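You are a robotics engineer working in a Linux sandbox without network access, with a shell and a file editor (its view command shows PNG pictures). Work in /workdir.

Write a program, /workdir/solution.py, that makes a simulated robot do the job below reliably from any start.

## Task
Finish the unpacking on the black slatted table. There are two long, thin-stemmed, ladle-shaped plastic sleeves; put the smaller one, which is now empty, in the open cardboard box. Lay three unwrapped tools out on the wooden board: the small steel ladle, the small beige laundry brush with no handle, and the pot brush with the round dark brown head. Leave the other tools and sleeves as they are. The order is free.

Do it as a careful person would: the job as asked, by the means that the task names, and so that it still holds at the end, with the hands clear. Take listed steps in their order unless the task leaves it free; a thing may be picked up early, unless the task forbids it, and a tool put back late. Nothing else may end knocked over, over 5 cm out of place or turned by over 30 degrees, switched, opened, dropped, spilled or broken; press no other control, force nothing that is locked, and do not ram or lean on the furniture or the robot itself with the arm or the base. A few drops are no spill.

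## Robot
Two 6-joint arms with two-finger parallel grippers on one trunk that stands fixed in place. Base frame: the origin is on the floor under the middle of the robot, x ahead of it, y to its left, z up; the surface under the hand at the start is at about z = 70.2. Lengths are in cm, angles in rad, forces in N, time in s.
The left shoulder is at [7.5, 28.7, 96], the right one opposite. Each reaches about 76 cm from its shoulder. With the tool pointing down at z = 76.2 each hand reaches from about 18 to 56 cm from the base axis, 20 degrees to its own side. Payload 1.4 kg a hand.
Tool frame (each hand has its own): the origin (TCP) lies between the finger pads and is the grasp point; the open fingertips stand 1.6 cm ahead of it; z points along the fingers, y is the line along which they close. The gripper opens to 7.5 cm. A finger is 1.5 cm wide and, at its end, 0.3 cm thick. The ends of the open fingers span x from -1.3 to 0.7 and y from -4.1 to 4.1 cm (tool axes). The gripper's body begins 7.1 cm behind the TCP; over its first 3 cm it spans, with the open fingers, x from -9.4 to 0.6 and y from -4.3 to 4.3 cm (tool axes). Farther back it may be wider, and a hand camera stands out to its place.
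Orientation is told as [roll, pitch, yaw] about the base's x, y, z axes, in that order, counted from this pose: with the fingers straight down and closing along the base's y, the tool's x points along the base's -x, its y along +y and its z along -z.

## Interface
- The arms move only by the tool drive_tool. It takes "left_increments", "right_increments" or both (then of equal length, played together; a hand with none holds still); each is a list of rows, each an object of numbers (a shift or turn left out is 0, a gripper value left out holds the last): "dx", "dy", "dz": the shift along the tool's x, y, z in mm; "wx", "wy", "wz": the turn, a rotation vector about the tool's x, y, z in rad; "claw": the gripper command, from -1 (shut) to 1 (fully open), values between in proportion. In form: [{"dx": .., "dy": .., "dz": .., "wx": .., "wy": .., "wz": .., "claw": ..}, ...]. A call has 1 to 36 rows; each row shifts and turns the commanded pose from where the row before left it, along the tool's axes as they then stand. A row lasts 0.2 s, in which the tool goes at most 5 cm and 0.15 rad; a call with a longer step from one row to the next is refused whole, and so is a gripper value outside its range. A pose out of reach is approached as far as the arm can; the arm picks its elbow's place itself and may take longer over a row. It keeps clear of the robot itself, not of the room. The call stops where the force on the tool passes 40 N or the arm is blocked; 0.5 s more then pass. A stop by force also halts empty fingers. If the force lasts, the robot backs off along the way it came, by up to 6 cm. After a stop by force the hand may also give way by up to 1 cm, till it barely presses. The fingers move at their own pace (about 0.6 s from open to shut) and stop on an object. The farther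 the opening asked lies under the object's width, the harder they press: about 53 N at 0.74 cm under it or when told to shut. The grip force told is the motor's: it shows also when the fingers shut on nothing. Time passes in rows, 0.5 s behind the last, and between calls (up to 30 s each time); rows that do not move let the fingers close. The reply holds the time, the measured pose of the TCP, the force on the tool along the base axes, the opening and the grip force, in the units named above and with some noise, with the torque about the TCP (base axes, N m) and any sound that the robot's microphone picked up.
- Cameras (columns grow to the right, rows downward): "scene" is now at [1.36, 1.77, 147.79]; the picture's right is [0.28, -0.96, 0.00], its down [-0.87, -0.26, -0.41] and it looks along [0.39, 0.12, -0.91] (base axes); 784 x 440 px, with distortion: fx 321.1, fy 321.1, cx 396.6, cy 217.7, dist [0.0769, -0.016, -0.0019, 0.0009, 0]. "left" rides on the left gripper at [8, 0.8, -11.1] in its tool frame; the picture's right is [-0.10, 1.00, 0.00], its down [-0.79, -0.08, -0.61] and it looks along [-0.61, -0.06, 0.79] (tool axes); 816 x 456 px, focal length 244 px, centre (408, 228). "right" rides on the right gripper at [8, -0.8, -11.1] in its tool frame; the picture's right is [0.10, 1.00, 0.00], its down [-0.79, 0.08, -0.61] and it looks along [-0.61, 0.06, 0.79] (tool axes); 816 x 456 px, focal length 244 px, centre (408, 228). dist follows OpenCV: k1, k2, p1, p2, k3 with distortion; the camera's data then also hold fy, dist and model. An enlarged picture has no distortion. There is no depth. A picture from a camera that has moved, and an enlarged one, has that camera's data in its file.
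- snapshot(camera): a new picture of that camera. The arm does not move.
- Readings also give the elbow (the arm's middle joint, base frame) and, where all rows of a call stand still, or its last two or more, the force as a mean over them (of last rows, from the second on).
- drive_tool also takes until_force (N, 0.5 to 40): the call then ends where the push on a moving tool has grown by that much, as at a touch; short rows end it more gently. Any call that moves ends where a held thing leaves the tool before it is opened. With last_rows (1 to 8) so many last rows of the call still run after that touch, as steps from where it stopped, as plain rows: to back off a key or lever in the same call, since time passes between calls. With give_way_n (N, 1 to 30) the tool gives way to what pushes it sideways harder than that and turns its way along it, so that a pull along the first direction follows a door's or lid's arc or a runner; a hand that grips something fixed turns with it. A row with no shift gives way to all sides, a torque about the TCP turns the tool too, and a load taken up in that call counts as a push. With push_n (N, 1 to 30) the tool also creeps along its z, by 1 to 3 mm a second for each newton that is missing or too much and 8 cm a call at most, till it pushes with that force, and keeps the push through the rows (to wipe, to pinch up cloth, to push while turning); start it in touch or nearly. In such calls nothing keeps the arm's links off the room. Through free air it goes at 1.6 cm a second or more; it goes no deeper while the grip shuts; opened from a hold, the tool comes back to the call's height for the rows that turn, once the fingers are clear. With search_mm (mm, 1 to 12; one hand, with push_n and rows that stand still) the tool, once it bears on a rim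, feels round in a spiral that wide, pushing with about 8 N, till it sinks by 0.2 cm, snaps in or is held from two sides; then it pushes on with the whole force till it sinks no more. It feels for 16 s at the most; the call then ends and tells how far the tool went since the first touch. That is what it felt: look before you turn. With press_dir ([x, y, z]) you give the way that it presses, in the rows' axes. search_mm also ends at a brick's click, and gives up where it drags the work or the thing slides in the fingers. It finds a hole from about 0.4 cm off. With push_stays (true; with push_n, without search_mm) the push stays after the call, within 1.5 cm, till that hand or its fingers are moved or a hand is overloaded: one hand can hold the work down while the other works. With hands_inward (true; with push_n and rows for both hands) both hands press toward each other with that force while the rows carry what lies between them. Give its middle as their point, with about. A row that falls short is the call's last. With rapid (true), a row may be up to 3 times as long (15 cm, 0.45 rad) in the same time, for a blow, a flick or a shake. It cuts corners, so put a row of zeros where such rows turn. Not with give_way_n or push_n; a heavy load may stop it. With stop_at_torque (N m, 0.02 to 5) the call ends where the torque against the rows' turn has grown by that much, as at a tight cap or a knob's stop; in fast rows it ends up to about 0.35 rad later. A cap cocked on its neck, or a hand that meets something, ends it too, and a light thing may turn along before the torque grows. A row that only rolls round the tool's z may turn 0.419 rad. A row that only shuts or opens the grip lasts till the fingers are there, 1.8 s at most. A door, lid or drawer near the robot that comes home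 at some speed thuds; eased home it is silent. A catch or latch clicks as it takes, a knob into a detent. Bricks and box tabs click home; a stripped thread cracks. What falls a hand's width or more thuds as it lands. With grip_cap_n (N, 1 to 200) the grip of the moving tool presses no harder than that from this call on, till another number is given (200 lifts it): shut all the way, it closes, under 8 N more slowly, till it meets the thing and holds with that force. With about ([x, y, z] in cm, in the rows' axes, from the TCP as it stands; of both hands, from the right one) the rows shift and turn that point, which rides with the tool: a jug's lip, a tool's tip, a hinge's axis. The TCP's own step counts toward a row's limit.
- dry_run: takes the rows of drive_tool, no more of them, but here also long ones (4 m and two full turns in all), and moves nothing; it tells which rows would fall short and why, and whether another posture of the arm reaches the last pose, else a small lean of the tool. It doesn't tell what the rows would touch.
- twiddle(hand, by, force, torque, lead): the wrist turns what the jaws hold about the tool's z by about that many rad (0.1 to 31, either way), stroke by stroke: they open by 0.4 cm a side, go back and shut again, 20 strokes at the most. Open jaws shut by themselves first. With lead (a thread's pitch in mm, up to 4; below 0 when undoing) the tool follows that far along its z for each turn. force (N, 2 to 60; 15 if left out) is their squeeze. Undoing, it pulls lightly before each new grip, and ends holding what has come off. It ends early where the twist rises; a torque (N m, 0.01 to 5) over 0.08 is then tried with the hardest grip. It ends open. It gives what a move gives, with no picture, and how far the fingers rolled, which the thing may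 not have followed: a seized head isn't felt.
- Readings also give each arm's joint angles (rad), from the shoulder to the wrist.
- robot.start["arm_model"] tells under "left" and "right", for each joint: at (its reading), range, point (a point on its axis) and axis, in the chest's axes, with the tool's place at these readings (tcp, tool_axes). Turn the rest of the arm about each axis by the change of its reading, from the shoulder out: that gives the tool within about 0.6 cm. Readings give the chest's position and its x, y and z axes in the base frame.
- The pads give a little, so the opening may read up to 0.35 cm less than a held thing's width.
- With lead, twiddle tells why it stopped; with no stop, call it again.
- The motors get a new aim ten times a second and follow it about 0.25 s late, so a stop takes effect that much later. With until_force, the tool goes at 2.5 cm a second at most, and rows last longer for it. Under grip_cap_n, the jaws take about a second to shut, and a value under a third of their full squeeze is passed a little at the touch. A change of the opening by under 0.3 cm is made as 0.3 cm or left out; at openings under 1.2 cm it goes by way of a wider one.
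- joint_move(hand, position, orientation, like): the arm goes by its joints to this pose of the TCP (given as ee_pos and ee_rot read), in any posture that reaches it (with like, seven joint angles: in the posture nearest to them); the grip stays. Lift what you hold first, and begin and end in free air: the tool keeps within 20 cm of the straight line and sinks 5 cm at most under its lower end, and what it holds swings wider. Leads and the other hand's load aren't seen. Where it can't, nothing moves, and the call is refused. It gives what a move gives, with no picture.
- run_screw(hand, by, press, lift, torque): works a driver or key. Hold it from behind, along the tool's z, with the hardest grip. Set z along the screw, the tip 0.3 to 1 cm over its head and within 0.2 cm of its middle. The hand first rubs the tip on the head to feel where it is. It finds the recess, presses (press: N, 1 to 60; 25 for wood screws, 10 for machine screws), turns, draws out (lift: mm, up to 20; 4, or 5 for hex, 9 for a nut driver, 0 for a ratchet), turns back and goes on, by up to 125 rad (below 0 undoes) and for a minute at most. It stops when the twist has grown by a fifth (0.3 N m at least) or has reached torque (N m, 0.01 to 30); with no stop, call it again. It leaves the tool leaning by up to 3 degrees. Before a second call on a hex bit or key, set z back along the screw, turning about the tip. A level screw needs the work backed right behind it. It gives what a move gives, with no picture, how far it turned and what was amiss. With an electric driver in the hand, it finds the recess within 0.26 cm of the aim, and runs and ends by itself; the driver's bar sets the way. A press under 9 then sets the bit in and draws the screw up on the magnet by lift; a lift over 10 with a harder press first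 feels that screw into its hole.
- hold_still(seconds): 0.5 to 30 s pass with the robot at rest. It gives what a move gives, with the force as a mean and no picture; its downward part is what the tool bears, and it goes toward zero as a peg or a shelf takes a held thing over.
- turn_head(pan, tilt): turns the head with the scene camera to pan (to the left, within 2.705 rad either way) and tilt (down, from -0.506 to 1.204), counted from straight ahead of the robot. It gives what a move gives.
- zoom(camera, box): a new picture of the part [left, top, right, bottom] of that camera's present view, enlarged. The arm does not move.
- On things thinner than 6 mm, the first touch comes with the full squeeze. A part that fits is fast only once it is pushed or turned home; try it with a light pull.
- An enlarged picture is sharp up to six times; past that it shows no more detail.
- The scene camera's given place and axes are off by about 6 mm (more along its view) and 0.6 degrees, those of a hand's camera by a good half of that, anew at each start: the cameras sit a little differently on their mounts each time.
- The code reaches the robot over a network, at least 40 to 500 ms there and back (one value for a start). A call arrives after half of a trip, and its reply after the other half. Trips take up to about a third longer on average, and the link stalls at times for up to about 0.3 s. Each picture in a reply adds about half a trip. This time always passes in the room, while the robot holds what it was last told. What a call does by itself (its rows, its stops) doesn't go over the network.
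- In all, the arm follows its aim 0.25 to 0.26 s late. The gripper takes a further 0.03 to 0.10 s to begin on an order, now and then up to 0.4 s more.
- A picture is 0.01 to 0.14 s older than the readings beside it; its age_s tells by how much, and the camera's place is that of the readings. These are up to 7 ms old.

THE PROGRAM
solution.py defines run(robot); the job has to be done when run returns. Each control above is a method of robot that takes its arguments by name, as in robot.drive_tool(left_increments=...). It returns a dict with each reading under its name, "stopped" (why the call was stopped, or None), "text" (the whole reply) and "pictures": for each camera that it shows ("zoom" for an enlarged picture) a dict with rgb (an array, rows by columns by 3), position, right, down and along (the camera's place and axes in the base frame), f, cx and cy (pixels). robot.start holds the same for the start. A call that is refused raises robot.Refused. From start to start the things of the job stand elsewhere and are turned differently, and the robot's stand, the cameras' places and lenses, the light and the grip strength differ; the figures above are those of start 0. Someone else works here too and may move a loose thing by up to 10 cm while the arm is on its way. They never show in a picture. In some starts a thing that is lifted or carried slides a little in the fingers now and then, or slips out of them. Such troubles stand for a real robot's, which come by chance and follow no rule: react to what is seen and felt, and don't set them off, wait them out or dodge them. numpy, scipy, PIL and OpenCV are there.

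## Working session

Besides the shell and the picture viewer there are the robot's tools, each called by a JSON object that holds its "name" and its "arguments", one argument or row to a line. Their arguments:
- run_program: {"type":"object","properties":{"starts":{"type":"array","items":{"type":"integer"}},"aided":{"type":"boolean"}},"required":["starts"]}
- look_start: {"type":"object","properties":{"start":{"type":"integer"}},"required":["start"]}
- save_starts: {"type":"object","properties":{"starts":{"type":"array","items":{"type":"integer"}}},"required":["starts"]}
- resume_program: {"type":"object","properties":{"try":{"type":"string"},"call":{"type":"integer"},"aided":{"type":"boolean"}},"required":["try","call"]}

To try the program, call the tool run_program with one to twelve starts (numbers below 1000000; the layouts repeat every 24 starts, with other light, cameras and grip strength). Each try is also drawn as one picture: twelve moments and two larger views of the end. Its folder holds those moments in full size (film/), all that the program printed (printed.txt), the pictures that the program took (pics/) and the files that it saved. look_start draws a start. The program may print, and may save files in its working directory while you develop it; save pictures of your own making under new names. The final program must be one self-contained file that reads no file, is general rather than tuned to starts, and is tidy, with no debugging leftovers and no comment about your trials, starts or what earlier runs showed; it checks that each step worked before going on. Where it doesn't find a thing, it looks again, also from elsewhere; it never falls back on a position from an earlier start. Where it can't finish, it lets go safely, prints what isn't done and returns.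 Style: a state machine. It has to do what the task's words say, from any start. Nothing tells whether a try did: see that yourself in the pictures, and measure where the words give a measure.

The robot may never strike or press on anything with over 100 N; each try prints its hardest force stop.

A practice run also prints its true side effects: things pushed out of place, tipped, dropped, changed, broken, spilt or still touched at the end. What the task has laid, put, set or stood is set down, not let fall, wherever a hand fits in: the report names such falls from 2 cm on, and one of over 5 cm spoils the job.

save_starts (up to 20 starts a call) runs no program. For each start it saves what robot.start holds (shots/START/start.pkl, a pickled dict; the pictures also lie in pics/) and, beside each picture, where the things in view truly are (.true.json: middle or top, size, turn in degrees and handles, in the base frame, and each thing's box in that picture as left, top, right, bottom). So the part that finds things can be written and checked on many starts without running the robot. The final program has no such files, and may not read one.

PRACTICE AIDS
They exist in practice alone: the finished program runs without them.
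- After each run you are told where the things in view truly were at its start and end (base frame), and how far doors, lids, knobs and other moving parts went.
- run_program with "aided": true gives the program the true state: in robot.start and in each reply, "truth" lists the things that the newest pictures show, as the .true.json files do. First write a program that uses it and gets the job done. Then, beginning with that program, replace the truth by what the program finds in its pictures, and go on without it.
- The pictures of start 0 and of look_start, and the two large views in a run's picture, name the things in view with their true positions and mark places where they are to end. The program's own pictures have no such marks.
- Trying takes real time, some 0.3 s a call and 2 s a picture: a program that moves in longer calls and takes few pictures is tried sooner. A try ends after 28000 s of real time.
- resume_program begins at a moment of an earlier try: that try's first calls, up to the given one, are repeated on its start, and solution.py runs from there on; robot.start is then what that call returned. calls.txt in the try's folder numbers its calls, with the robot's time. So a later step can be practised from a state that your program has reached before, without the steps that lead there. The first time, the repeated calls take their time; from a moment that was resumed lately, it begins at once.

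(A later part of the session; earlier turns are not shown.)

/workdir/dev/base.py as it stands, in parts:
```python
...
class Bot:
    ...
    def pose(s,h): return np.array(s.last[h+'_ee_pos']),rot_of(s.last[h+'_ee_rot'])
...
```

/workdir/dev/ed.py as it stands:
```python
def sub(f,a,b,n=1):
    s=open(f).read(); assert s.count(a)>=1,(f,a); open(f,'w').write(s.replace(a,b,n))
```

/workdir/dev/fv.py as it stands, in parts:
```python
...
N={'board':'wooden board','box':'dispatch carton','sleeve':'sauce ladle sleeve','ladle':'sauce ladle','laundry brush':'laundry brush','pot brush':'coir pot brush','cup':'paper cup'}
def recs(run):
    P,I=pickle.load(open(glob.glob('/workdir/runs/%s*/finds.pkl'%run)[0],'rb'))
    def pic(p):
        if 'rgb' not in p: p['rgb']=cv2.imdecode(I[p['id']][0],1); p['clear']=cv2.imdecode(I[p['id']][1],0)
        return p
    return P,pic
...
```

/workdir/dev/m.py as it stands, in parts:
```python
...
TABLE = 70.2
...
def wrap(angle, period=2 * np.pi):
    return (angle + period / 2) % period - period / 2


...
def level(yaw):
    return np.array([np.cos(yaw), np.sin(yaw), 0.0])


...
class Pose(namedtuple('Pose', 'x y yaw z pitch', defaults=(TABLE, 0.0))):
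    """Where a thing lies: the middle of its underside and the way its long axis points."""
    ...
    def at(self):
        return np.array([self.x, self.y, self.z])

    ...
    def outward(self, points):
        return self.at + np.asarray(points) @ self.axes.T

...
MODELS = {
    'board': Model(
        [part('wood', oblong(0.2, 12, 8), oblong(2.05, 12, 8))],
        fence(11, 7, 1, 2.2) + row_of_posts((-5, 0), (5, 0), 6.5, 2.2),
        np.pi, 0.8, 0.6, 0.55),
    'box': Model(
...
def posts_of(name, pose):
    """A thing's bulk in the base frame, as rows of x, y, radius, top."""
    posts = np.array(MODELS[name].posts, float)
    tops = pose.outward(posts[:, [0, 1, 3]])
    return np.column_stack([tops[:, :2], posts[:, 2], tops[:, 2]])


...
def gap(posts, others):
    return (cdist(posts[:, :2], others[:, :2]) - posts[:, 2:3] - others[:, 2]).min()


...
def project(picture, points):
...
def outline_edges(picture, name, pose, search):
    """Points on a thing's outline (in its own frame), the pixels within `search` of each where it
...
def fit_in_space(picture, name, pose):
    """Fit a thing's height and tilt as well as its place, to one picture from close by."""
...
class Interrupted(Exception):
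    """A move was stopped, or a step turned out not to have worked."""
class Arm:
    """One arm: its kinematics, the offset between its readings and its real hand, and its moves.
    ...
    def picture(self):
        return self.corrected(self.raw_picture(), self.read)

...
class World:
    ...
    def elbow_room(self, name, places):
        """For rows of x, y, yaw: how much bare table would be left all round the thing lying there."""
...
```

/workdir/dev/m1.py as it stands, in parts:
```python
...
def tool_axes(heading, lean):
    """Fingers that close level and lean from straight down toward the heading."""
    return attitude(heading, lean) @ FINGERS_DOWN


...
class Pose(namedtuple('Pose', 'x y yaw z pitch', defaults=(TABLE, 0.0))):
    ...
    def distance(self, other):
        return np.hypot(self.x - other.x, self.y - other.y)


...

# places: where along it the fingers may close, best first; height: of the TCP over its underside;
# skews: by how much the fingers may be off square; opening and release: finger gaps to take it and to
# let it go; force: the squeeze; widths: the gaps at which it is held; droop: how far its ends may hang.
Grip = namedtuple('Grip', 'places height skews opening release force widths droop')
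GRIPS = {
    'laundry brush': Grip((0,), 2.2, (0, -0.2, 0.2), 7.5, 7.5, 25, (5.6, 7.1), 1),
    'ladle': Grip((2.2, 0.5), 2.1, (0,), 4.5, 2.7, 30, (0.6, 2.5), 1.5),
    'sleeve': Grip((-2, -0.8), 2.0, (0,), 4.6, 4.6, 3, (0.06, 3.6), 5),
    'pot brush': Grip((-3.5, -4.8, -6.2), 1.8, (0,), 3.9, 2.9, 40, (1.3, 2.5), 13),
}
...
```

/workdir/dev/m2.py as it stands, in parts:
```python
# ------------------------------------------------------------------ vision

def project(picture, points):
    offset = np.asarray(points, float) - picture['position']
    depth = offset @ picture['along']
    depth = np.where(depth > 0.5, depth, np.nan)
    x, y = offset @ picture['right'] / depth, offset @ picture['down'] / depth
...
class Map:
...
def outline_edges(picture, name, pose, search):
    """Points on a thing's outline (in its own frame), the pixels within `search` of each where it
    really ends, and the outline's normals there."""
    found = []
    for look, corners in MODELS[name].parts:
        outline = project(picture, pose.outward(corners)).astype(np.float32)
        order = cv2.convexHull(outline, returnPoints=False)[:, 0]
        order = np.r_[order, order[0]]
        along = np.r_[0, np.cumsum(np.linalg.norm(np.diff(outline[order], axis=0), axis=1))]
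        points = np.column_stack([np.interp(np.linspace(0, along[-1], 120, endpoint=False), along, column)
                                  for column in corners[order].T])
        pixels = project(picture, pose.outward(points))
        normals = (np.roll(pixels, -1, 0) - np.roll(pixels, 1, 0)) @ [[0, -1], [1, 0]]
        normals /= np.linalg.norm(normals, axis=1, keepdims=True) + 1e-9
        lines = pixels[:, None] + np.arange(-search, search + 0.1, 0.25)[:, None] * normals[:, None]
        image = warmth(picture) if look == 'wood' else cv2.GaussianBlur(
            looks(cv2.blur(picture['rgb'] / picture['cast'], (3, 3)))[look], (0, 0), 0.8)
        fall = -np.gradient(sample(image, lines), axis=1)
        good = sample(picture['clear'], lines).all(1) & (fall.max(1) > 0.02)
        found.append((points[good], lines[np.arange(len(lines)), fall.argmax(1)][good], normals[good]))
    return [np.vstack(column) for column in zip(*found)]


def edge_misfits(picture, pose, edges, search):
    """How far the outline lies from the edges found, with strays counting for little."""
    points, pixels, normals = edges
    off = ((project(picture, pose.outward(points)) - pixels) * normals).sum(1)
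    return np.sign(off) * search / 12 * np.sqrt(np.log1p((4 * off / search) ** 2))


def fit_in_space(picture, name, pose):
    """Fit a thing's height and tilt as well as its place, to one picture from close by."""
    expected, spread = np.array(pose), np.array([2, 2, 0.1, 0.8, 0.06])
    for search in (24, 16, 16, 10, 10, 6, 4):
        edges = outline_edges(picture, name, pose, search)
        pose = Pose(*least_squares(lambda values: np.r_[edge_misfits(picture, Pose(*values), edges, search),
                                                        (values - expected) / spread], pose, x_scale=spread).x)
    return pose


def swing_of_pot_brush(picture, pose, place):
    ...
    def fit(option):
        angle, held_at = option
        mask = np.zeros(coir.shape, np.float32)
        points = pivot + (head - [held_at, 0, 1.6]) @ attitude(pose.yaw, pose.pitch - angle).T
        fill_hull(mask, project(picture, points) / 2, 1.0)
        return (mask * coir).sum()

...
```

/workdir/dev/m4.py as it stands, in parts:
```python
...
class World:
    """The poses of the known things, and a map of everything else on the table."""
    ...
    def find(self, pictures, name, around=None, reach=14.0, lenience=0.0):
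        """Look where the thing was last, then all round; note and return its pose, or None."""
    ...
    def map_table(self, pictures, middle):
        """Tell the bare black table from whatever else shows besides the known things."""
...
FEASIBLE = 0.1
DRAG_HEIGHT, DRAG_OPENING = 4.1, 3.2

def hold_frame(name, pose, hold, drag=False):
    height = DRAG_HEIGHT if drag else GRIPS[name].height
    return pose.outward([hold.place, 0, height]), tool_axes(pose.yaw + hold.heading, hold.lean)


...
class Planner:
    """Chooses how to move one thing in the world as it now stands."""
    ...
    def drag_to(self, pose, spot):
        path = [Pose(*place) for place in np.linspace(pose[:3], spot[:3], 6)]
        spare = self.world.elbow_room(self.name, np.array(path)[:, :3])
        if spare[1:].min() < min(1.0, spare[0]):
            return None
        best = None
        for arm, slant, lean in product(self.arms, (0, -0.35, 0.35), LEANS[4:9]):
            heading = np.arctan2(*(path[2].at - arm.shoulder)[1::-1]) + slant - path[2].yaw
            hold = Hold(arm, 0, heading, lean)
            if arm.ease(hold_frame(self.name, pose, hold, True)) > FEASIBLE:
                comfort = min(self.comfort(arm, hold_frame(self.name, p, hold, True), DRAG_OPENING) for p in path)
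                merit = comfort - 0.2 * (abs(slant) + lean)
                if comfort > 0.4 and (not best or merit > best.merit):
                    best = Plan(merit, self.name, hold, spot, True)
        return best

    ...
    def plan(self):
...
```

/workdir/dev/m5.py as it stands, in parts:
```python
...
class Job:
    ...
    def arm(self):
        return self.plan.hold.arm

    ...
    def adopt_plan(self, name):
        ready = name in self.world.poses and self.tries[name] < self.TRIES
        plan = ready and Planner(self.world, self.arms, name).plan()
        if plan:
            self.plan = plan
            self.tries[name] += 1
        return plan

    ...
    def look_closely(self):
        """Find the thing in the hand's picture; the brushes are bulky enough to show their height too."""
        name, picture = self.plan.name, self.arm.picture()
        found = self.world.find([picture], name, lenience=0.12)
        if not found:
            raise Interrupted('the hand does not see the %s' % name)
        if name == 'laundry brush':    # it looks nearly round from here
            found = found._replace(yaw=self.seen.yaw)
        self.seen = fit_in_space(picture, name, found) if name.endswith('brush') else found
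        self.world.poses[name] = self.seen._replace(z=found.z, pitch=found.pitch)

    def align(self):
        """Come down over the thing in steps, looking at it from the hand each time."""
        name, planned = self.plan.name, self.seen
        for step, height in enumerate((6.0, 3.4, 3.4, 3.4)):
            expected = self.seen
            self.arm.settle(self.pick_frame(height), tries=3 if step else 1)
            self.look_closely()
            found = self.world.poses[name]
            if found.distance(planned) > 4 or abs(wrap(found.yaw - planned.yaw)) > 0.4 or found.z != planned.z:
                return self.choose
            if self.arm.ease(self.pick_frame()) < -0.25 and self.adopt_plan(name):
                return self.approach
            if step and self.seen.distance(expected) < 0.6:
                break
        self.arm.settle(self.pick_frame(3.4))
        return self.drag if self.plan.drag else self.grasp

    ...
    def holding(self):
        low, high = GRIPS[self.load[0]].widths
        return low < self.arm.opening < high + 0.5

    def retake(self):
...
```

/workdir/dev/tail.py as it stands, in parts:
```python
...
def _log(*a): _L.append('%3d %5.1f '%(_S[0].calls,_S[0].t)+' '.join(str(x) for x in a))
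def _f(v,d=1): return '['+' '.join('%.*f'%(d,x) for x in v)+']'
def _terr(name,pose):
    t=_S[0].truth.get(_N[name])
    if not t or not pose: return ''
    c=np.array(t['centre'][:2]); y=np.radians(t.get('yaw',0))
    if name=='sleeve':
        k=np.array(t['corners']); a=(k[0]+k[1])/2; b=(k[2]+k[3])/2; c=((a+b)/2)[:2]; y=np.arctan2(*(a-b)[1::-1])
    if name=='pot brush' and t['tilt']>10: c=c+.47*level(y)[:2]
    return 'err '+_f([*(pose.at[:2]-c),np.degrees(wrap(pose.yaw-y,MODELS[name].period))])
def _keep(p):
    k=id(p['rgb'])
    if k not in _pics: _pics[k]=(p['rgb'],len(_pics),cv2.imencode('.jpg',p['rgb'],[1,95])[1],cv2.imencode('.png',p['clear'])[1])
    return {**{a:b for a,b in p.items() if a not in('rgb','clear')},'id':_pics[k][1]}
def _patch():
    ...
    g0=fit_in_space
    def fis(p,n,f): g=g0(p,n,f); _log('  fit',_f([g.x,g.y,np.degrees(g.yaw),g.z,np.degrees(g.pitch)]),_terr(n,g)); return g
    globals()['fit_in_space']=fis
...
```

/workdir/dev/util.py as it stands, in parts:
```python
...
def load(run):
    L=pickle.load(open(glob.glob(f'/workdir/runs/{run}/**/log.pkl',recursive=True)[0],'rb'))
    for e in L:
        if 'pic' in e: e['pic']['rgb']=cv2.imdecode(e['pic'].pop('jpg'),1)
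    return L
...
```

View /workdir/pics/a.png

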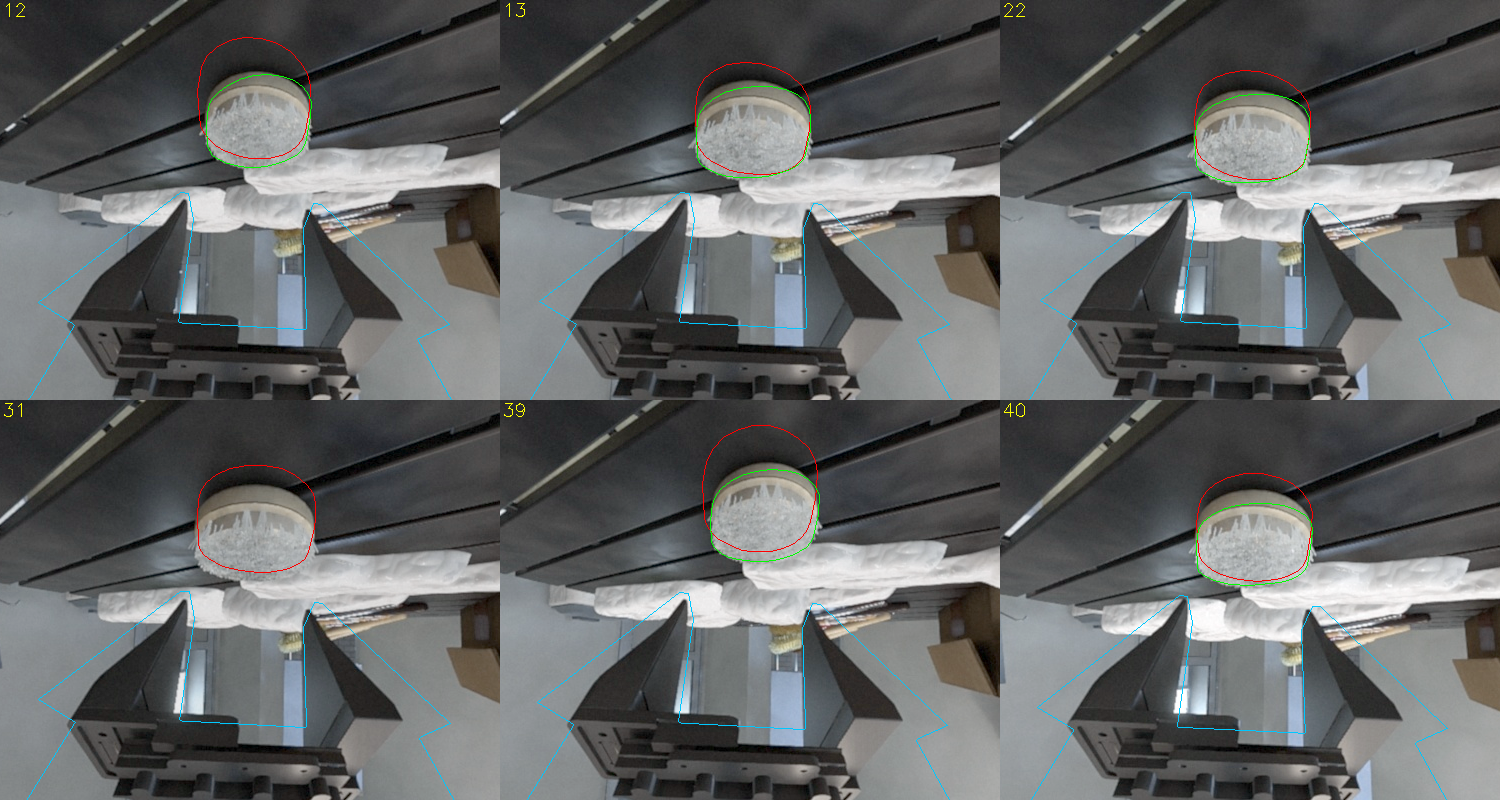

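```bash
cd /workdir/dev; cat > t7.py <<'E'
# tracking test on recorded hand pictures
from fv import *
import os
def support(picture,name,pose):
    points,pixels,normals=outline_edges(picture,name,pose,8)
    off=((project(picture,pose.outward(points))-pixels)*normals).sum(1)
    return (abs(off)<3).sum()/(120*len(MODELS[name].parts)), len(off)
def terr(name,pose,truth):
    t=truth.get(N[name])
    if not t: return np.zeros(3)
    c=np.array(t['centre'][:2]); y=np.radians(t.get('yaw',0))
    if name=='pot brush' and t['tilt']>10: c=c+.47*level(y)[:2]
    return np.array([*(pose.at[:2]-c),np.degrees(wrap(pose.yaw-y,MODELS[name].period))])
for run in sys.argv[1:]:
  for d in sorted(glob.glob('/workdir/runs/%s*'%run)):
    if not os.path.exists(d+'/finds.pkl'): continue
    P,pic=recs(d.split('/')[-1]); seen=None; prev=None
    for k,r in enumerate(P):
        if r['name'] not in('laundry brush','pot brush') or r['pics'][0]['position'][2]>135: seen=None; continue
        p=pic(r['pics'][0]); name=r['name']; first=seen is None
        g=Pose(*r['last']) if first else seen
        t=fit_in_space(p,name,g); s,n=support(p,name,t)
        f=None
        if r['found']:
            f=Pose(*r['found']); f=fit_in_space(p,name,f._replace(yaw=g.yaw) if name[0]=='l' else f); s2,_=support(p,name,f)
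        print(d[14:],k,name[:3],'1st' if first else '   ','track %.2f'%s,terr(name,t,r['truth']).round(1),'z%.1f'%t.z,'| find %.2f'%s2 if f else '| none',terr(name,f,r['truth']).round(1) if f else '','z%.1f'%f.z if f else '')
        seen=t if not f or s>=s2 else f
E
python3 t7.py 034 2>&1 | cut -c1-130
```

```text
034_start11 12 lau 1st track 0.90 [ 0.2  0.1 -0.1] z70.1 | find 0.89 [ 0.2  0.1 -0.1] z70.1
034_start11 13 lau     track 0.88 [ 0.3 -0.2  1. ] z70.0 | find 0.88 [ 0.4 -0.2  0.9] z69.9
034_start11 45 pot 1st track 0.71 [-0.4  0.7  0.6] z73.0 | find 0.70 [-0.4  0.7  0.6] z73.0
034_start11 46 pot     track 0.78 [-0.2  0.2 -0.2] z72.3 | find 0.25 [ -3.9   2.4 -80.1] z72.9
034_start12 12 lau 1st track 0.97 [-0.2  0.2  0.9] z70.1 | find 0.97 [-0.2  0.2  0.7] z70.2
034_start12 13 lau     track 0.91 [-0.2 -0.2  1.1] z70.1 | find 0.90 [-0.2 -0.2  0.8] z70.1
034_start12 45 pot 1st track 0.71 [-1.  -0.2  0.6] z72.9 | find 0.70 [-1.  -0.2  0.6] z72.9
034_start12 46 pot     track 0.80 [-0.6 -0.1  0.5] z72.9 | find 0.80 [-0.6 -0.1  0.5] z72.9
034_start12 55 pot 1st track 0.72 [-0.9 -0.1  0.9] z70.7 | find 0.73 [-0.9 -0.1  0.9] z70.7
034_start12 56 pot     track 0.75 [-1.1 -0.2  0.9] z70.6 | find 0.75 [-1.1 -0.2  0.9] z70.5
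034_start13 12 lau 1st track 0.75 [ 0.8  1.1 -1.9] z70.9 | find 0.75 [ 0.8  1.1 -1.8] z70.9
034_start13 13 lau     track 0.73 [ 0.7  1.1 -1.9] z71.0 | find 0.73 [ 0.7  1.2 -2.1] z70.9
034_start13 21 lau 1st track 0.76 [ 0.9  1.1 -2.9] z70.9 | find 0.76 [ 0.9  1.1 -2.6] z71.0
034_start13 22 lau     track 0.68 [ 0.8  1.1 -3. ] z71.0 | find 0.68 [ 0.8  1.2 -3.3] z71.0
034_start13 30 lau 1st track 0.68 [ 0.8  1.2 -3.8] z70.9 | find 0.68 [ 0.9  1.2 -3.8] z70.9
034_start13 31 lau     track 0.65 [ 0.8  1.2 -5.6] z71.1 | none  
034_start13 39 lau 1st track 0.72 [ 0.9  1.2 -4.8] z70.9 | find 0.72 [ 0.9  1.2 -4.9] z70.9
034_start13 40 lau     track 0.67 [ 0.9  1.2 -5.3] z70.9 | find 0.64 [ 0.9  1.3 -6. ] z70.9
034_start13 48 lau 1st track 1.00 [ 0.4  0.9 -4.4] z72.3 | find 1.00 [ 0.4  0.9 -4.4] z72.3
034_start13 49 lau     track 0.97 [ 0.3  1.1 -3.2] z72.2 | find 0.97 [ 0.3  1.2 -3.2] z72.2
034_start13 81 pot 1st track 0.72 [-0.4 -0.5  0.4] z73.2 | find 0.72 [-0.4 -0.5  0.4] z73.2
034_start13 82 pot     track 0.72 [-0.5 -0.5  0.1] z73.2 | find 0.73 [-0.5 -0.5  0. ] z73.2
034_start13 91 pot 1st track 0.72 [-0.4  0.8  0.4] z71.4 | find 0.72 [-0.4  0.8  0.4] z71.4
034_start13 92 pot     track 0.77 [-0.6  0.9  0.6] z71.3 | find 0.78 [-0.5  0.9  0.5] z71.2
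034_start14 12 lau 1st track 0.88 [ 0.8  0.2 -3. ] z70.4 | find 0.88 [ 0.8  0.2 -3.7] z70.4
034_start14 13 lau     track 0.92 [ 0.7  0.2 -3.1] z70.3 | find 0.89 [ 0.7  0.2 -2.3] z70.3
034_start14 21 lau 1st track 0.98 [ 0.7 -0.2 -1.4] z70.2 | find 0.98 [ 0.7 -0.2 -1.4] z70.2
034_start14 22 lau     track 0.98 [ 0.6 -0.1 -0.6] z70.3 | find 0.97 [ 0.6 -0.1 -0.6] z70.3
034_start14 54 pot 1st track 0.70 [-1.6 -0.8  1.3] z74.0 | find 0.70 [-1.6 -0.8  1.3] z74.0
034_start14 55 pot     track 0.75 [-1.1 -0.5  1.8] z73.9 | find 0.75 [-1.  -0.5  1.8] z73.8
034_start14 56 pot     track 0.78 [-1.1 -0.2  2. ] z73.8 | find 0.80 [-1.  -0.2  1.9] z73.8
034_start14 65 pot 1st track 0.77 [-0.9  0.5 -0.1] z71.6 | find 0.77 [-0.9  0.5 -0.1] z71.6
034_start14 66 pot     track 0.80 [-1.3  0.6 -0.1] z71.8 | find 0.80 [-1.   0.6 -0.2] z71.6
034_start15 12 lau 1st track 0.93 [-1.   0.3 -3.1] z70.5 | find 0.93 [-1.   0.3 -3. ] z70.5
034_start15 13 lau     track 0.13 [-7.3  1.7 -6.8] z70.0 | find 0.92 [ 0.8 -0.6 -5.4] z70.8
034_start15 36 pot 1st track 0.70 [0.5 0.2 2.2] z74.4 | find 0.71 [0.5 0.2 2.3] z74.4
034_start15 37 pot     track 0.75 [0.3 0.1 2.1] z74.4 | find 0.77 [0.3 0.1 2.1] z74.4
034_start15 46 pot 1st track 0.79 [-1.2  0.7 -2.1] z71.1 | find 0.77 [-0.   0.6 -1.4] z70.6
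034_start15 47 pot     track 0.77 [-1.6  0.7 -2. ] z71.1 | find 0.75 [-1.4  0.7 -1.9] z71.0
034_start17 12 lau 1st track 0.25 [-6.3 -3.   5.5] z69.3 | find 0.81 [-0.9  0.1 -1. ] z70.8
034_start17 13 lau     track 0.95 [-0.1  0.4 -1.1] z71.0 | find 0.95 [-0.   0.4 -1.4] z71.0
034_start17 14 lau     track 0.96 [ 0.3  0.5 -1.6] z71.1 | find 0.96 [ 0.4  0.5 -2. ] z71.0
034_start17 48 pot 1st track 0.74 [-1.  -0.7 -0.4] z73.0 | find 0.73 [-1.1 -0.7 -0.4] z73.0
034_start17 49 pot     track 0.79 [-0.6 -0.7 -0.6] z73.0 | find 0.79 [-0.6 -0.7 -0.6] z73.0
034_start17 58 pot 1st track 0.73 [-2.2  1.  -0.8] z71.9 | find 0.67 [-1.1  1.  -0.3] z71.2
034_start17 59 pot     track 0.72 [-1.4  1.1 -0.6] z71.5 | find 0.72 [-1.2  1.1 -0.4] z71.3
034_start3 12 lau 1st track 0.96 [-0.2 -0.2 -0.7] z69.9 | find 0.97 [-0.2 -0.2 -0.6] z69.9
034_start3 13 lau     track 0.95 [-0.1 -0.6 -0.1] z70.0 | find 0.95 [-0.1 -0.6 -0.1] z70.0
034_start3 21 lau 1st track 0.95 [-0.2 -0.2  0.2] z69.9 | find 0.96 [-0.2 -0.2  0.2] z69.9
034_start3 22 lau     track 0.95 [-0.2 -0.5 -0.3] z69.8 | none  
034_start3 30 lau 1st track 0.97 [-0.2 -0.2  0.7] z69.9 | find 0.97 [-0.2 -0.2  0.7] z69.9
034_start3 31 lau     track 0.95 [-0.1 -0.5 -2.1] z69.9 | none  
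034_start3 39 lau 1st track 0.97 [-0.2 -0.2  0.9] z69.9 | find 0.96 [-0.2 -0.2  0.8] z69.9
034_start3 40 lau     track 0.94 [-0.1 -0.5 -1.9] z69.8 | find 0.94 [-0.  -0.5 -1.8] z69.8
034_start3 72 pot 1st track 0.72 [-0.6  0.2  0.7] z73.1 | find 0.72 [-0.7  0.2  0.8] z73.1
034_start3 73 pot     track 0.76 [-0.2  0.3  0.8] z73.1 | find 0.77 [-0.2  0.3  0.8] z73.1
034_start3 82 pot 1st track 0.72 [-0.7  0.1  0.8] z70.8 | find 0.72 [-0.7  0.1  0.8] z70.8
034_start3 83 pot     track 0.73 [-0.8  0.   0.6] z71.0 | find 0.74 [-0.8  0.   0.6] z70.9
034_start9 12 lau 1st track 0.93 [ 1.1  0.8 -3.1] z70.9 | find 0.93 [ 1.1  0.8 -3.2] z70.9
034_start9 13 lau     track 0.93 [ 1.1  1.  -2.7] z71.1 | find 0.93 [ 1.1  1.  -2.7] z71.1
034_start9 49 pot 1st track 0.69 [ 0.  -0.2  0.2] z73.4 | find 0.70 [ 0.  -0.2  0.2] z73.4
034_start9 50 pot     track 0.81 [ 0.3 -0.2 -0. ] z73.5 | find 0.81 [ 0.3 -0.2  0. ] z73.5
034_start9 59 pot 1st track 0.75 [ 0.   1.1 -1.3] z71.3 | find 0.75 [ 0.   1.1 -1.3] z71.3
034_start9 60 pot     track 0.78 [-0.2  1.1 -1.6] z71.4 | find 0.74 [-0.2  1.2 -1.1] z71.3
```

```bash
cd /workdir/dev; cat > e6.py <<'E'
from ed import sub
sub('m2.py','''def fit_in_space(picture, name, pose):
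    """Fit a thing's height and tilt as well as its place, to one picture from close by."""
''','''def fit_in_space(picture, name, pose):
    """Fit a thing's height and tilt as well as its place to one picture from close by; None if it won't fit."""
''')
sub('m2.py','''(values - expected) / spread], pose, x_scale=spread).x)
    return pose
''','''(values - expected) / spread], pose, x_scale=spread).x)
    met = abs(edge_offsets(picture, pose, outline_edges(picture, name, pose, 8))) < 3
    return pose if met.sum() > 0.45 * OUTLINE_POINTS * len(MODELS[name].parts) else None
''')
sub('m2.py','''def edge_misfits(picture, pose, edges, search):
    """How far the outline lies from the edges found, with strays counting for little."""
    points, pixels, normals = edges
    off = ((project(picture, pose.outward(points)) - pixels) * normals).sum(1)
''','''def edge_offsets(picture, pose, edges):
    points, pixels, normals = edges
    return ((project(picture, pose.outward(points)) - pixels) * normals).sum(1)


def edge_misfits(picture, pose, edges, search):
    """How far the outline lies from the edges found, with strays counting for little."""
    off = edge_offsets(picture, pose, edges)
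''')
sub('m2.py','''        points = np.column_stack([np.interp(np.linspace(0, along[-1], 120, endpoint=False), along, column)
                                  for column in corners[order].T])
''','''        even = np.linspace(0, along[-1], OUTLINE_POINTS, endpoint=False)
        points = np.column_stack([np.interp(even, along, column) for column in corners[order].T])
''')
sub('m2.py','''# ------------------------------------------------------------------ vision

''','''# ------------------------------------------------------------------ vision

OUTLINE_POINTS = 120


''')
sub('m5.py','''        name, picture = self.plan.name, self.arm.picture()
        found = self.world.find([picture], name, lenience=0.12)
        if not found:
            raise Interrupted('the hand does not see the %s' % name)
        if name == 'laundry brush':    # it looks nearly round from here
            found = found._replace(yaw=self.seen.yaw)
        self.seen = fit_in_space(picture, name, found) if name.endswith('brush') else found
        self.world.poses[name] = self.seen._replace(z=found.z, pitch=found.pitch)
''','''        name, picture = self.plan.name, self.arm.picture()
        bulky, resting = name.endswith('brush'), self.world.poses[name]
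        seen = bulky and fit_in_space(picture, name, self.seen)
        if not seen:
            seen = resting = self.world.find([picture], name, lenience=0.12)
            if seen and bulky:    # the laundry brush looks too round from here to tell its turn
                seen = fit_in_space(picture, name, seen if name == 'pot brush' else seen._replace(yaw=self.seen.yaw))
        if not seen:
            raise Interrupted('the hand does not see the %s' % name)
        self.seen = seen
        self.world.poses[name] = seen._replace(z=resting.z, pitch=resting.pitch)
''')
sub('m5.py','''            if found.distance(planned) > 4 or abs(wrap(found.yaw - planned.yaw)) > 0.4 or found.z != planned.z:
                return self.choose
''','''            if found.distance(planned) > 4 or abs(wrap(found.yaw - planned.yaw)) > 0.4 or found.z != planned.z:
                return self.approach if self.adopt_plan(name) else self.survey
''')
sub('m5.py','''        low, high = GRIPS[self.load[0]].widths
        return low < self.arm.opening < high + 0.5
''','''        low, high = GRIPS[self.load[0]].widths
        return 0.7 * low < self.arm.opening < high + 0.5
''')
sub('m4.py','''    height = DRAG_HEIGHT if drag else GRIPS[name].height
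    return pose.outward([hold.place, 0, height]), tool_axes(pose.yaw + hold.heading, hold.lean)
''','''    height, lead = (DRAG_HEIGHT, DRAG_LEAD) if drag else (GRIPS[name].height, GRIPS[name].lead)
    heading = pose.yaw + hold.heading
    position = pose.outward([hold.place, 0, height]) - lead * np.sin(hold.lean) * level(heading)
    return position, tool_axes(heading, hold.lean)
''')
sub('m4.py','DRAG_HEIGHT, DRAG_OPENING = 4.1, 3.2','DRAG_HEIGHT, DRAG_LEAD, DRAG_OPENING = 4.1, 1.2, 3.2')
sub('m4.py','LEANS[4:9]','LEANS[4:]')
sub('m1.py','''# places: where along it the fingers may close, best first; height: of the TCP over its underside;
# skews: by how much the fingers may be off square; opening and release: finger gaps to take it and to
# let it go; force: the squeeze; widths: the gaps at which it is held; droop: how far its ends may hang.
Grip = namedtuple('Grip', 'places height skews opening release force widths droop')''','''# places: where along it the fingers may close, best first; height: of the TCP over its underside;
# lead: how far ahead of the TCP they bear on it; skews: by how much they may be off square;
# opening and release: finger gaps to take it and to let it go; force: the squeeze;
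# widths: the gaps at which it is held; droop: how far its ends may hang.
Grip = namedtuple('Grip', 'places height lead skews opening release force widths droop')''')
sub('m1.py',"Grip((0,), 2.2, (0, -0.2, 0.2)","Grip((0,), 2.0, 0.8, (0, -0.2, 0.2)")
sub('m1.py',"Grip((2.2, 0.5), 2.1, (0,)","Grip((2.2, 0.5), 2.1, 0, (0,)")
sub('m1.py',"Grip((-2, -0.8), 2.0, (0,)","Grip((-2, -0.8), 2.0, 0, (0,)")
sub('m1.py',"Grip((-3.5, -4.8, -6.2), 1.8, (0,)","Grip((-3.5, -4.8, -6.2), 1.8, 0, (0,)")
sub('tail.py',"g=g0(p,n,f); _log('  fit',_f([g.x,g.y,np.degrees(g.yaw),g.z,np.degrees(g.pitch)]),_terr(n,g)); return g","g=g0(p,n,f); _P.append(dict(pics=[_keep(p)],name=n,last=tuple(f),found=g and tuple(g),truth=dict(_S[0].truth),poses={})); _log('  fit#%d'%(len(_P)-1),g and _f([g.x,g.y,np.degrees(g.yaw),g.z,np.degrees(g.pitch)]),_terr(n,g)); return g")
E
python3 e6.py; sh mk.sh; cat tp.py; cat > tq.py <<'E'
# offline planner from a run record: tq.py run find# name [x y yaw]
from fv import *
import time
def world_of(run,k):
    P,pic=recs(run); r=P[k]; w=World(); w.poses={n:Pose(*p) for n,p in r['poses'].items()}; w.poses[r['name']]=Pose(*r['found'])
    ps=[pic(p) for p in r['pics']]; mid=Pose(*52*level(np.arctan2(*ps[0]['along'][1::-1]))[:2],0); w.map_table(ps,mid); return w
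class R:
    start={h+k:v for h in('left','right') for k,v in(('_ee_rot',[0,0,0]),('_ee_pos',[30,0,100]),('_opening',7.5))}
arms=[Arm(R,'left'),Arm(R,'right')]
def show(p): return p and '%s %s merit %.2f place %.1f head %.0f lean %.0f -> %.1f %.1f %.0f %.1f'%('drag' if p.drag else '',p.hold.arm.hand,p.merit,p.hold.place,np.degrees(p.hold.heading),np.degrees(p.hold.lean),p.target.x,p.target.y,np.degrees(wrap(p.target.yaw)),p.target.z)
if __name__=='__main__':
    w=world_of(sys.argv[1],int(sys.argv[2])); name=sys.argv[3]
    if len(sys.argv)>4: w.poses[name]=Pose(float(sys.argv[4]),float(sys.argv[5]),np.radians(float(sys.argv[6])))
    t=time.time(); print(w.poses[name],show(Planner(w,arms,name).plan()),'%.1fs'%(time.time()-t))
E
python3 tq.py 034_start15 57 "laundry brush"
```

```text
import sys,time,pickle,numpy as np
from util import load,surveys
import m,tv
from m import *
def world_of(run):
    L=load(run); T=L[-1]['truth']; pics=[L[0]['pic']]+[e['pic'] for e in L if e['tag']=='tile']; cast=colour_cast(L[0]['pic']['rgb'])
    for p in pics: p['cast']=cast; p['clear']=np.full(p['rgb'].shape[:2],255,np.uint8); p['position']=np.array(p['position'])
    w=World()
    for n in tv.N: w.poses[n]=Pose(*tv.true(T,n))
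    b=w.poses['board']; w.poses['cup']=Pose(b.x+15.5,b.y-12,0)
    return w,pics
class R: start=pickle.load(open('../shots/0/start.pkl','rb'))
def txt(p): return 'NONE' if not p else '%s%s %.2f x%.1f l%.0f>(%.0f,%.0f,%.0f)'%('D' if p.drag else '',p.hold.arm.hand[0],p.merit,p.hold.place,np.degrees(p.hold.lean),p.target.x,p.target.y,np.degrees(wrap(p.target.yaw)))
if __name__=='__main__':
  for run in surveys():
    k=run.split('start')[1]
    if k=='1' or len(sys.argv)>1 and k not in sys.argv[1:]: continue
    w,pics=world_of(run); arms=[Arm(R,'left'),Arm(R,'right')]; t=time.time(); out=k.ljust(3)
    true=dict(w.poses); hands={}
    for n in w.poses: w.poses[n]=refine(pics,n,w.poses[n])[1]
    e=np.mean([w.poses[n].at-true[n].at for n in('sleeve','laundry brush','pot brush')],0)
    w.map_table(pics,Pose(52,-5,0)); w.poses=true; w.clutter[:,:2]-=e[:2]; w.table.low=w.table.low-e[:2]
    for n in Job.ORDER:
        for i in range(3):
            p=Planner(w,arms,n).plan(); out+=txt(p)+' '
            if not p: break
            fr=ride(hold_frame(n,w.poses[n],p.hold),w.poses[n],p.target); hands[n]=hand_pucks(fr,GRIPS[n].release)
            w.poses[n]=p.target
            if w.in_place(n): break
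        out+='| '
    b=w.poses['board']; im=np.full((220,300,3),40,np.uint8); px=lambda q:tuple(np.round(b.inward([q[0],q[1],0])[:2]*[10,-10]+[150,110]).astype(int).tolist())
    cv2.rectangle(im,(30,30),(270,190),(150,110,70),-1)
    for n,c in zip(TOOLS,((230,230,200),(160,160,255),(90,40,20))):
        for q in posts_of(n,w.poses[n]): cv2.circle(im,px(q),int(q[2]*10),c,-1)
        for q in hands.get(n,np.zeros((0,5)))[:4]: cv2.circle(im,px(q),int(q[2]*10),(255,0,0),1)
    cv2.putText(im,k,(2,16),0,.6,(255,255,255)); np.save('/tmp/lay%02d.npy'%int(k),im)
    print(out,'%.0fs'%(time.time()-t),flush=True)
Pose(x=np.float64(73.8931428117981), y=np.float64(-36.22337703227627), yaw=np.float64(1.3892373685427684), z=70.2, pitch=0.0) drag right merit 0.74 place 0.0 head -94 lean 54 -> 62.0 -27.0 60 70.2 0.9s
```

```bash
cd /workdir/dev; cat > t8.py <<'E'
from tq import *
run,k,name=sys.argv[1],int(sys.argv[2]),sys.argv[3]; w=world_of(run,k); p0=w.poses[name]; print(run,name,np.round(p0,1))
rng=np.random.default_rng(1); n=0
while n<int(sys.argv[4]):
    a=rng.uniform(0,6.28); d=rng.uniform(6,10); p=p0._replace(x=p0.x+d*np.cos(a),y=p0.y+d*np.sin(a),yaw=p0.yaw+rng.normal()*.1,z=TABLE,pitch=0.)
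    w.poses[name]=p
    if w.elbow_room(name,np.array([p[:3]]))[0]<.3 and not (name=='ladle' and p.x<30 and gap(posts_of(name,p),np.vstack([posts_of(o,w.poses[o]) for o in('board','box')]))>.3): continue
    n+=1; t=time.time(); pl=Planner(w,arms,name).plan(); print('  %.1f %.1f %.0f:'%(p.x,p.y,np.degrees(p.yaw)),show(pl),'%.1fs'%(time.time()-t),flush=True)
E
(timeout 280 python3 t8.py 034_start15 11 "laundry brush" 14 > o1.txt; timeout 200 python3 t8.py 034_start15 11 "ladle" 10 >> o1.txt) & (timeout 280 python3 t8.py 034_start3 11 "laundry brush" 14 >o2.txt;  timeout 200 python3 t8.py 034_start3 11 "sleeve" 10 >> o2.txt); wait; cat o1.txt o2.txt
```

```text
034_start15 laundry brush [ 64.6 -34.3   1.3  70.2   0. ]
  54.9 -35.0 76:  right merit 0.80 place 0.0 head 0 lean -10 -> 28.6 -33.3 -18 72.4 0.3s
  71.5 -36.6 77: drag right merit 0.84 place 0.0 head -81 lean 46 -> 58.0 -31.0 77 70.2 0.8s
  73.5 -32.7 77: drag right merit 0.71 place 0.0 head -62 lean 50 -> 64.0 -29.0 37 70.2 0.8s
  60.2 -26.2 71:  right merit 0.75 place 0.0 head 180 lean -20 -> 28.9 -33.0 -156 72.4 0.3s
  58.4 -32.4 73:  right merit 0.59 place 0.0 head 180 lean 10 -> 28.9 -33.0 -156 72.4 0.3s
  66.7 -27.5 74: drag right merit 0.88 place 0.0 head -72 lean 35 -> 58.0 -27.0 74 70.2 0.8s
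  63.1 -26.5 80: drag right merit 0.90 place 0.0 head -77 lean 28 -> 58.0 -27.0 80 70.2 0.8s
  73.3 -36.4 73: drag right merit 0.76 place 0.0 head -81 lean 50 -> 64.0 -31.0 33 70.2 0.8s
  63.5 -27.7 75: drag right merit 0.90 place 0.0 head -74 lean 28 -> 58.0 -29.0 75 70.2 0.7s
  71.0 -28.6 72: drag right merit 0.84 place 0.0 head -70 lean 46 -> 60.0 -27.0 72 70.2 1.1s
  56.9 -35.6 75:  right merit 0.50 place 0.0 head 11 lean -10 -> 28.6 -33.3 -18 72.4 0.4s
  64.0 -24.9 74:  right merit 0.38 place 0.0 head -11 lean 41 -> 28.3 -33.4 78 72.4 0.4s
  55.6 -34.9 71:  right merit 0.50 place 0.0 head 11 lean -10 -> 28.6 -33.3 -18 72.4 0.4s
  67.9 -25.7 71: drag right merit 0.88 place 0.0 head -68 lean 35 -> 60.0 -29.0 71 70.2 1.0s
034_start15 ladle [ 23.3 -13.9  -0.5  70.2   0. ]
  13.5 -14.6 -24: None 0.4s
  32.2 -12.4 -23:  right merit 0.96 place 2.2 head 0 lean 10 -> 35.8 -28.0 -7 72.4 0.3s
  17.1 -12.0 -28: None 0.4s
  31.9 -16.1 -27:  right merit 0.99 place 2.2 head 0 lean 10 -> 35.8 -28.0 -7 72.4 0.3s
  15.6 -15.3 -25: None 0.4s
  14.3 -14.5 -29: None 0.5s
  31.9 -13.5 -32:  right merit 0.99 place 2.2 head 0 lean 10 -> 35.8 -28.0 -7 72.4 0.4s
  15.9 -10.0 -25: None 0.5s
  18.2 -8.8 -23: None 0.4s
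  16.8 -15.8 -35: None 0.4s
034_start3 laundry brush [ 66.8 -25.    2.6  70.2   0. ]
  57.1 -25.7 150:  right merit 0.86 place 0.0 head 180 lean 10 -> 28.0 -33.1 78 72.4 0.3s
  73.7 -27.3 151: drag right merit 0.83 place 0.0 head -157 lean 50 -> 66.0 -27.0 171 70.2 0.9s
  70.4 -31.7 151:  right merit 0.70 place 0.0 head 180 lean 46 -> 27.3 -32.7 105 72.4 0.3s
  75.7 -23.4 152: drag right merit 0.38 place 0.0 head -143 lean 54 -> 66.0 -27.0 -168 70.2 0.9s
  60.6 -23.1 147:  right merit 0.78 place 0.0 head 180 lean 28 -> 27.3 -32.7 105 72.4 0.4s
  75.5 -27.1 147: drag right merit 0.61 place 0.0 head -154 lean 54 -> 66.0 -29.0 167 70.2 1.0s
  59.5 -31.3 152:  right merit 0.82 place 0.0 head 180 lean 20 -> 28.0 -33.1 78 72.4 0.3s
  59.1 -26.4 149:  right merit 0.82 place 0.0 head 180 lean 20 -> 28.0 -33.1 78 72.4 0.4s
  60.9 -32.3 145:  right merit 0.82 place 0.0 head 180 lean 20 -> 28.0 -33.1 78 72.4 0.3s
  57.8 -25.6 146:  right merit 0.82 place 0.0 head 180 lean 20 -> 28.0 -33.1 78 72.4 0.3s
  70.5 -32.9 150:  right merit 0.70 place 0.0 head 180 lean 46 -> 27.3 -32.7 105 72.4 0.4s
  72.4 -30.5 147: drag right merit 0.84 place 0.0 head -147 lean 46 -> 64.0 -31.0 147 70.2 0.8s
  75.4 -24.6 143: drag right merit 0.58 place 0.0 head -135 lean 54 -> 66.0 -27.0 -177 70.2 1.1s
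  70.5 -31.1 146:  right merit 0.49 place 0.0 head 180 lean 50 -> 27.3 -32.7 105 72.4 0.3s
034_start3 sleeve [55.  -7.9  0.1 70.2  0. ]
  45.3 -8.6 6:  left merit 0.83 place -2.0 head 0 lean 20 -> 32.0 15.8 -78 70.8 0.6s
  47.3 -9.3 5:  left merit 0.80 place -2.0 head 0 lean 28 -> 32.0 15.8 -78 70.8 0.6s
  46.0 -8.5 1:  left merit 0.83 place -2.0 head 0 lean 20 -> 32.0 15.8 -78 70.8 0.5s
  48.7 -7.9 -2:  left merit 0.80 place -2.0 head 0 lean 28 -> 32.0 15.8 -78 70.8 0.3s
  48.5 -8.9 -3:  left merit 0.80 place -2.0 head 0 lean 28 -> 32.0 15.8 -78 70.8 0.3s
  49.0 -8.0 -6:  left merit 0.80 place -2.0 head 0 lean 28 -> 32.0 15.8 -78 70.8 0.4s
  48.6 -6.9 -5:  right merit 0.76 place -0.8 head 0 lean 20 -> 31.7 17.3 88 70.8 0.2s
  48.0 -10.7 7:  right merit 0.77 place -2.0 head 0 lean 20 -> 31.4 18.5 88 70.8 0.3s
  46.2 -10.1 7:  left merit 0.80 place -2.0 head 0 lean 28 -> 32.0 15.8 -78 70.8 0.3s
  45.8 -5.7 7:  right merit 0.59 place -0.8 head 0 lean 10 -> 32.0 15.8 102 70.8 0.1s
```

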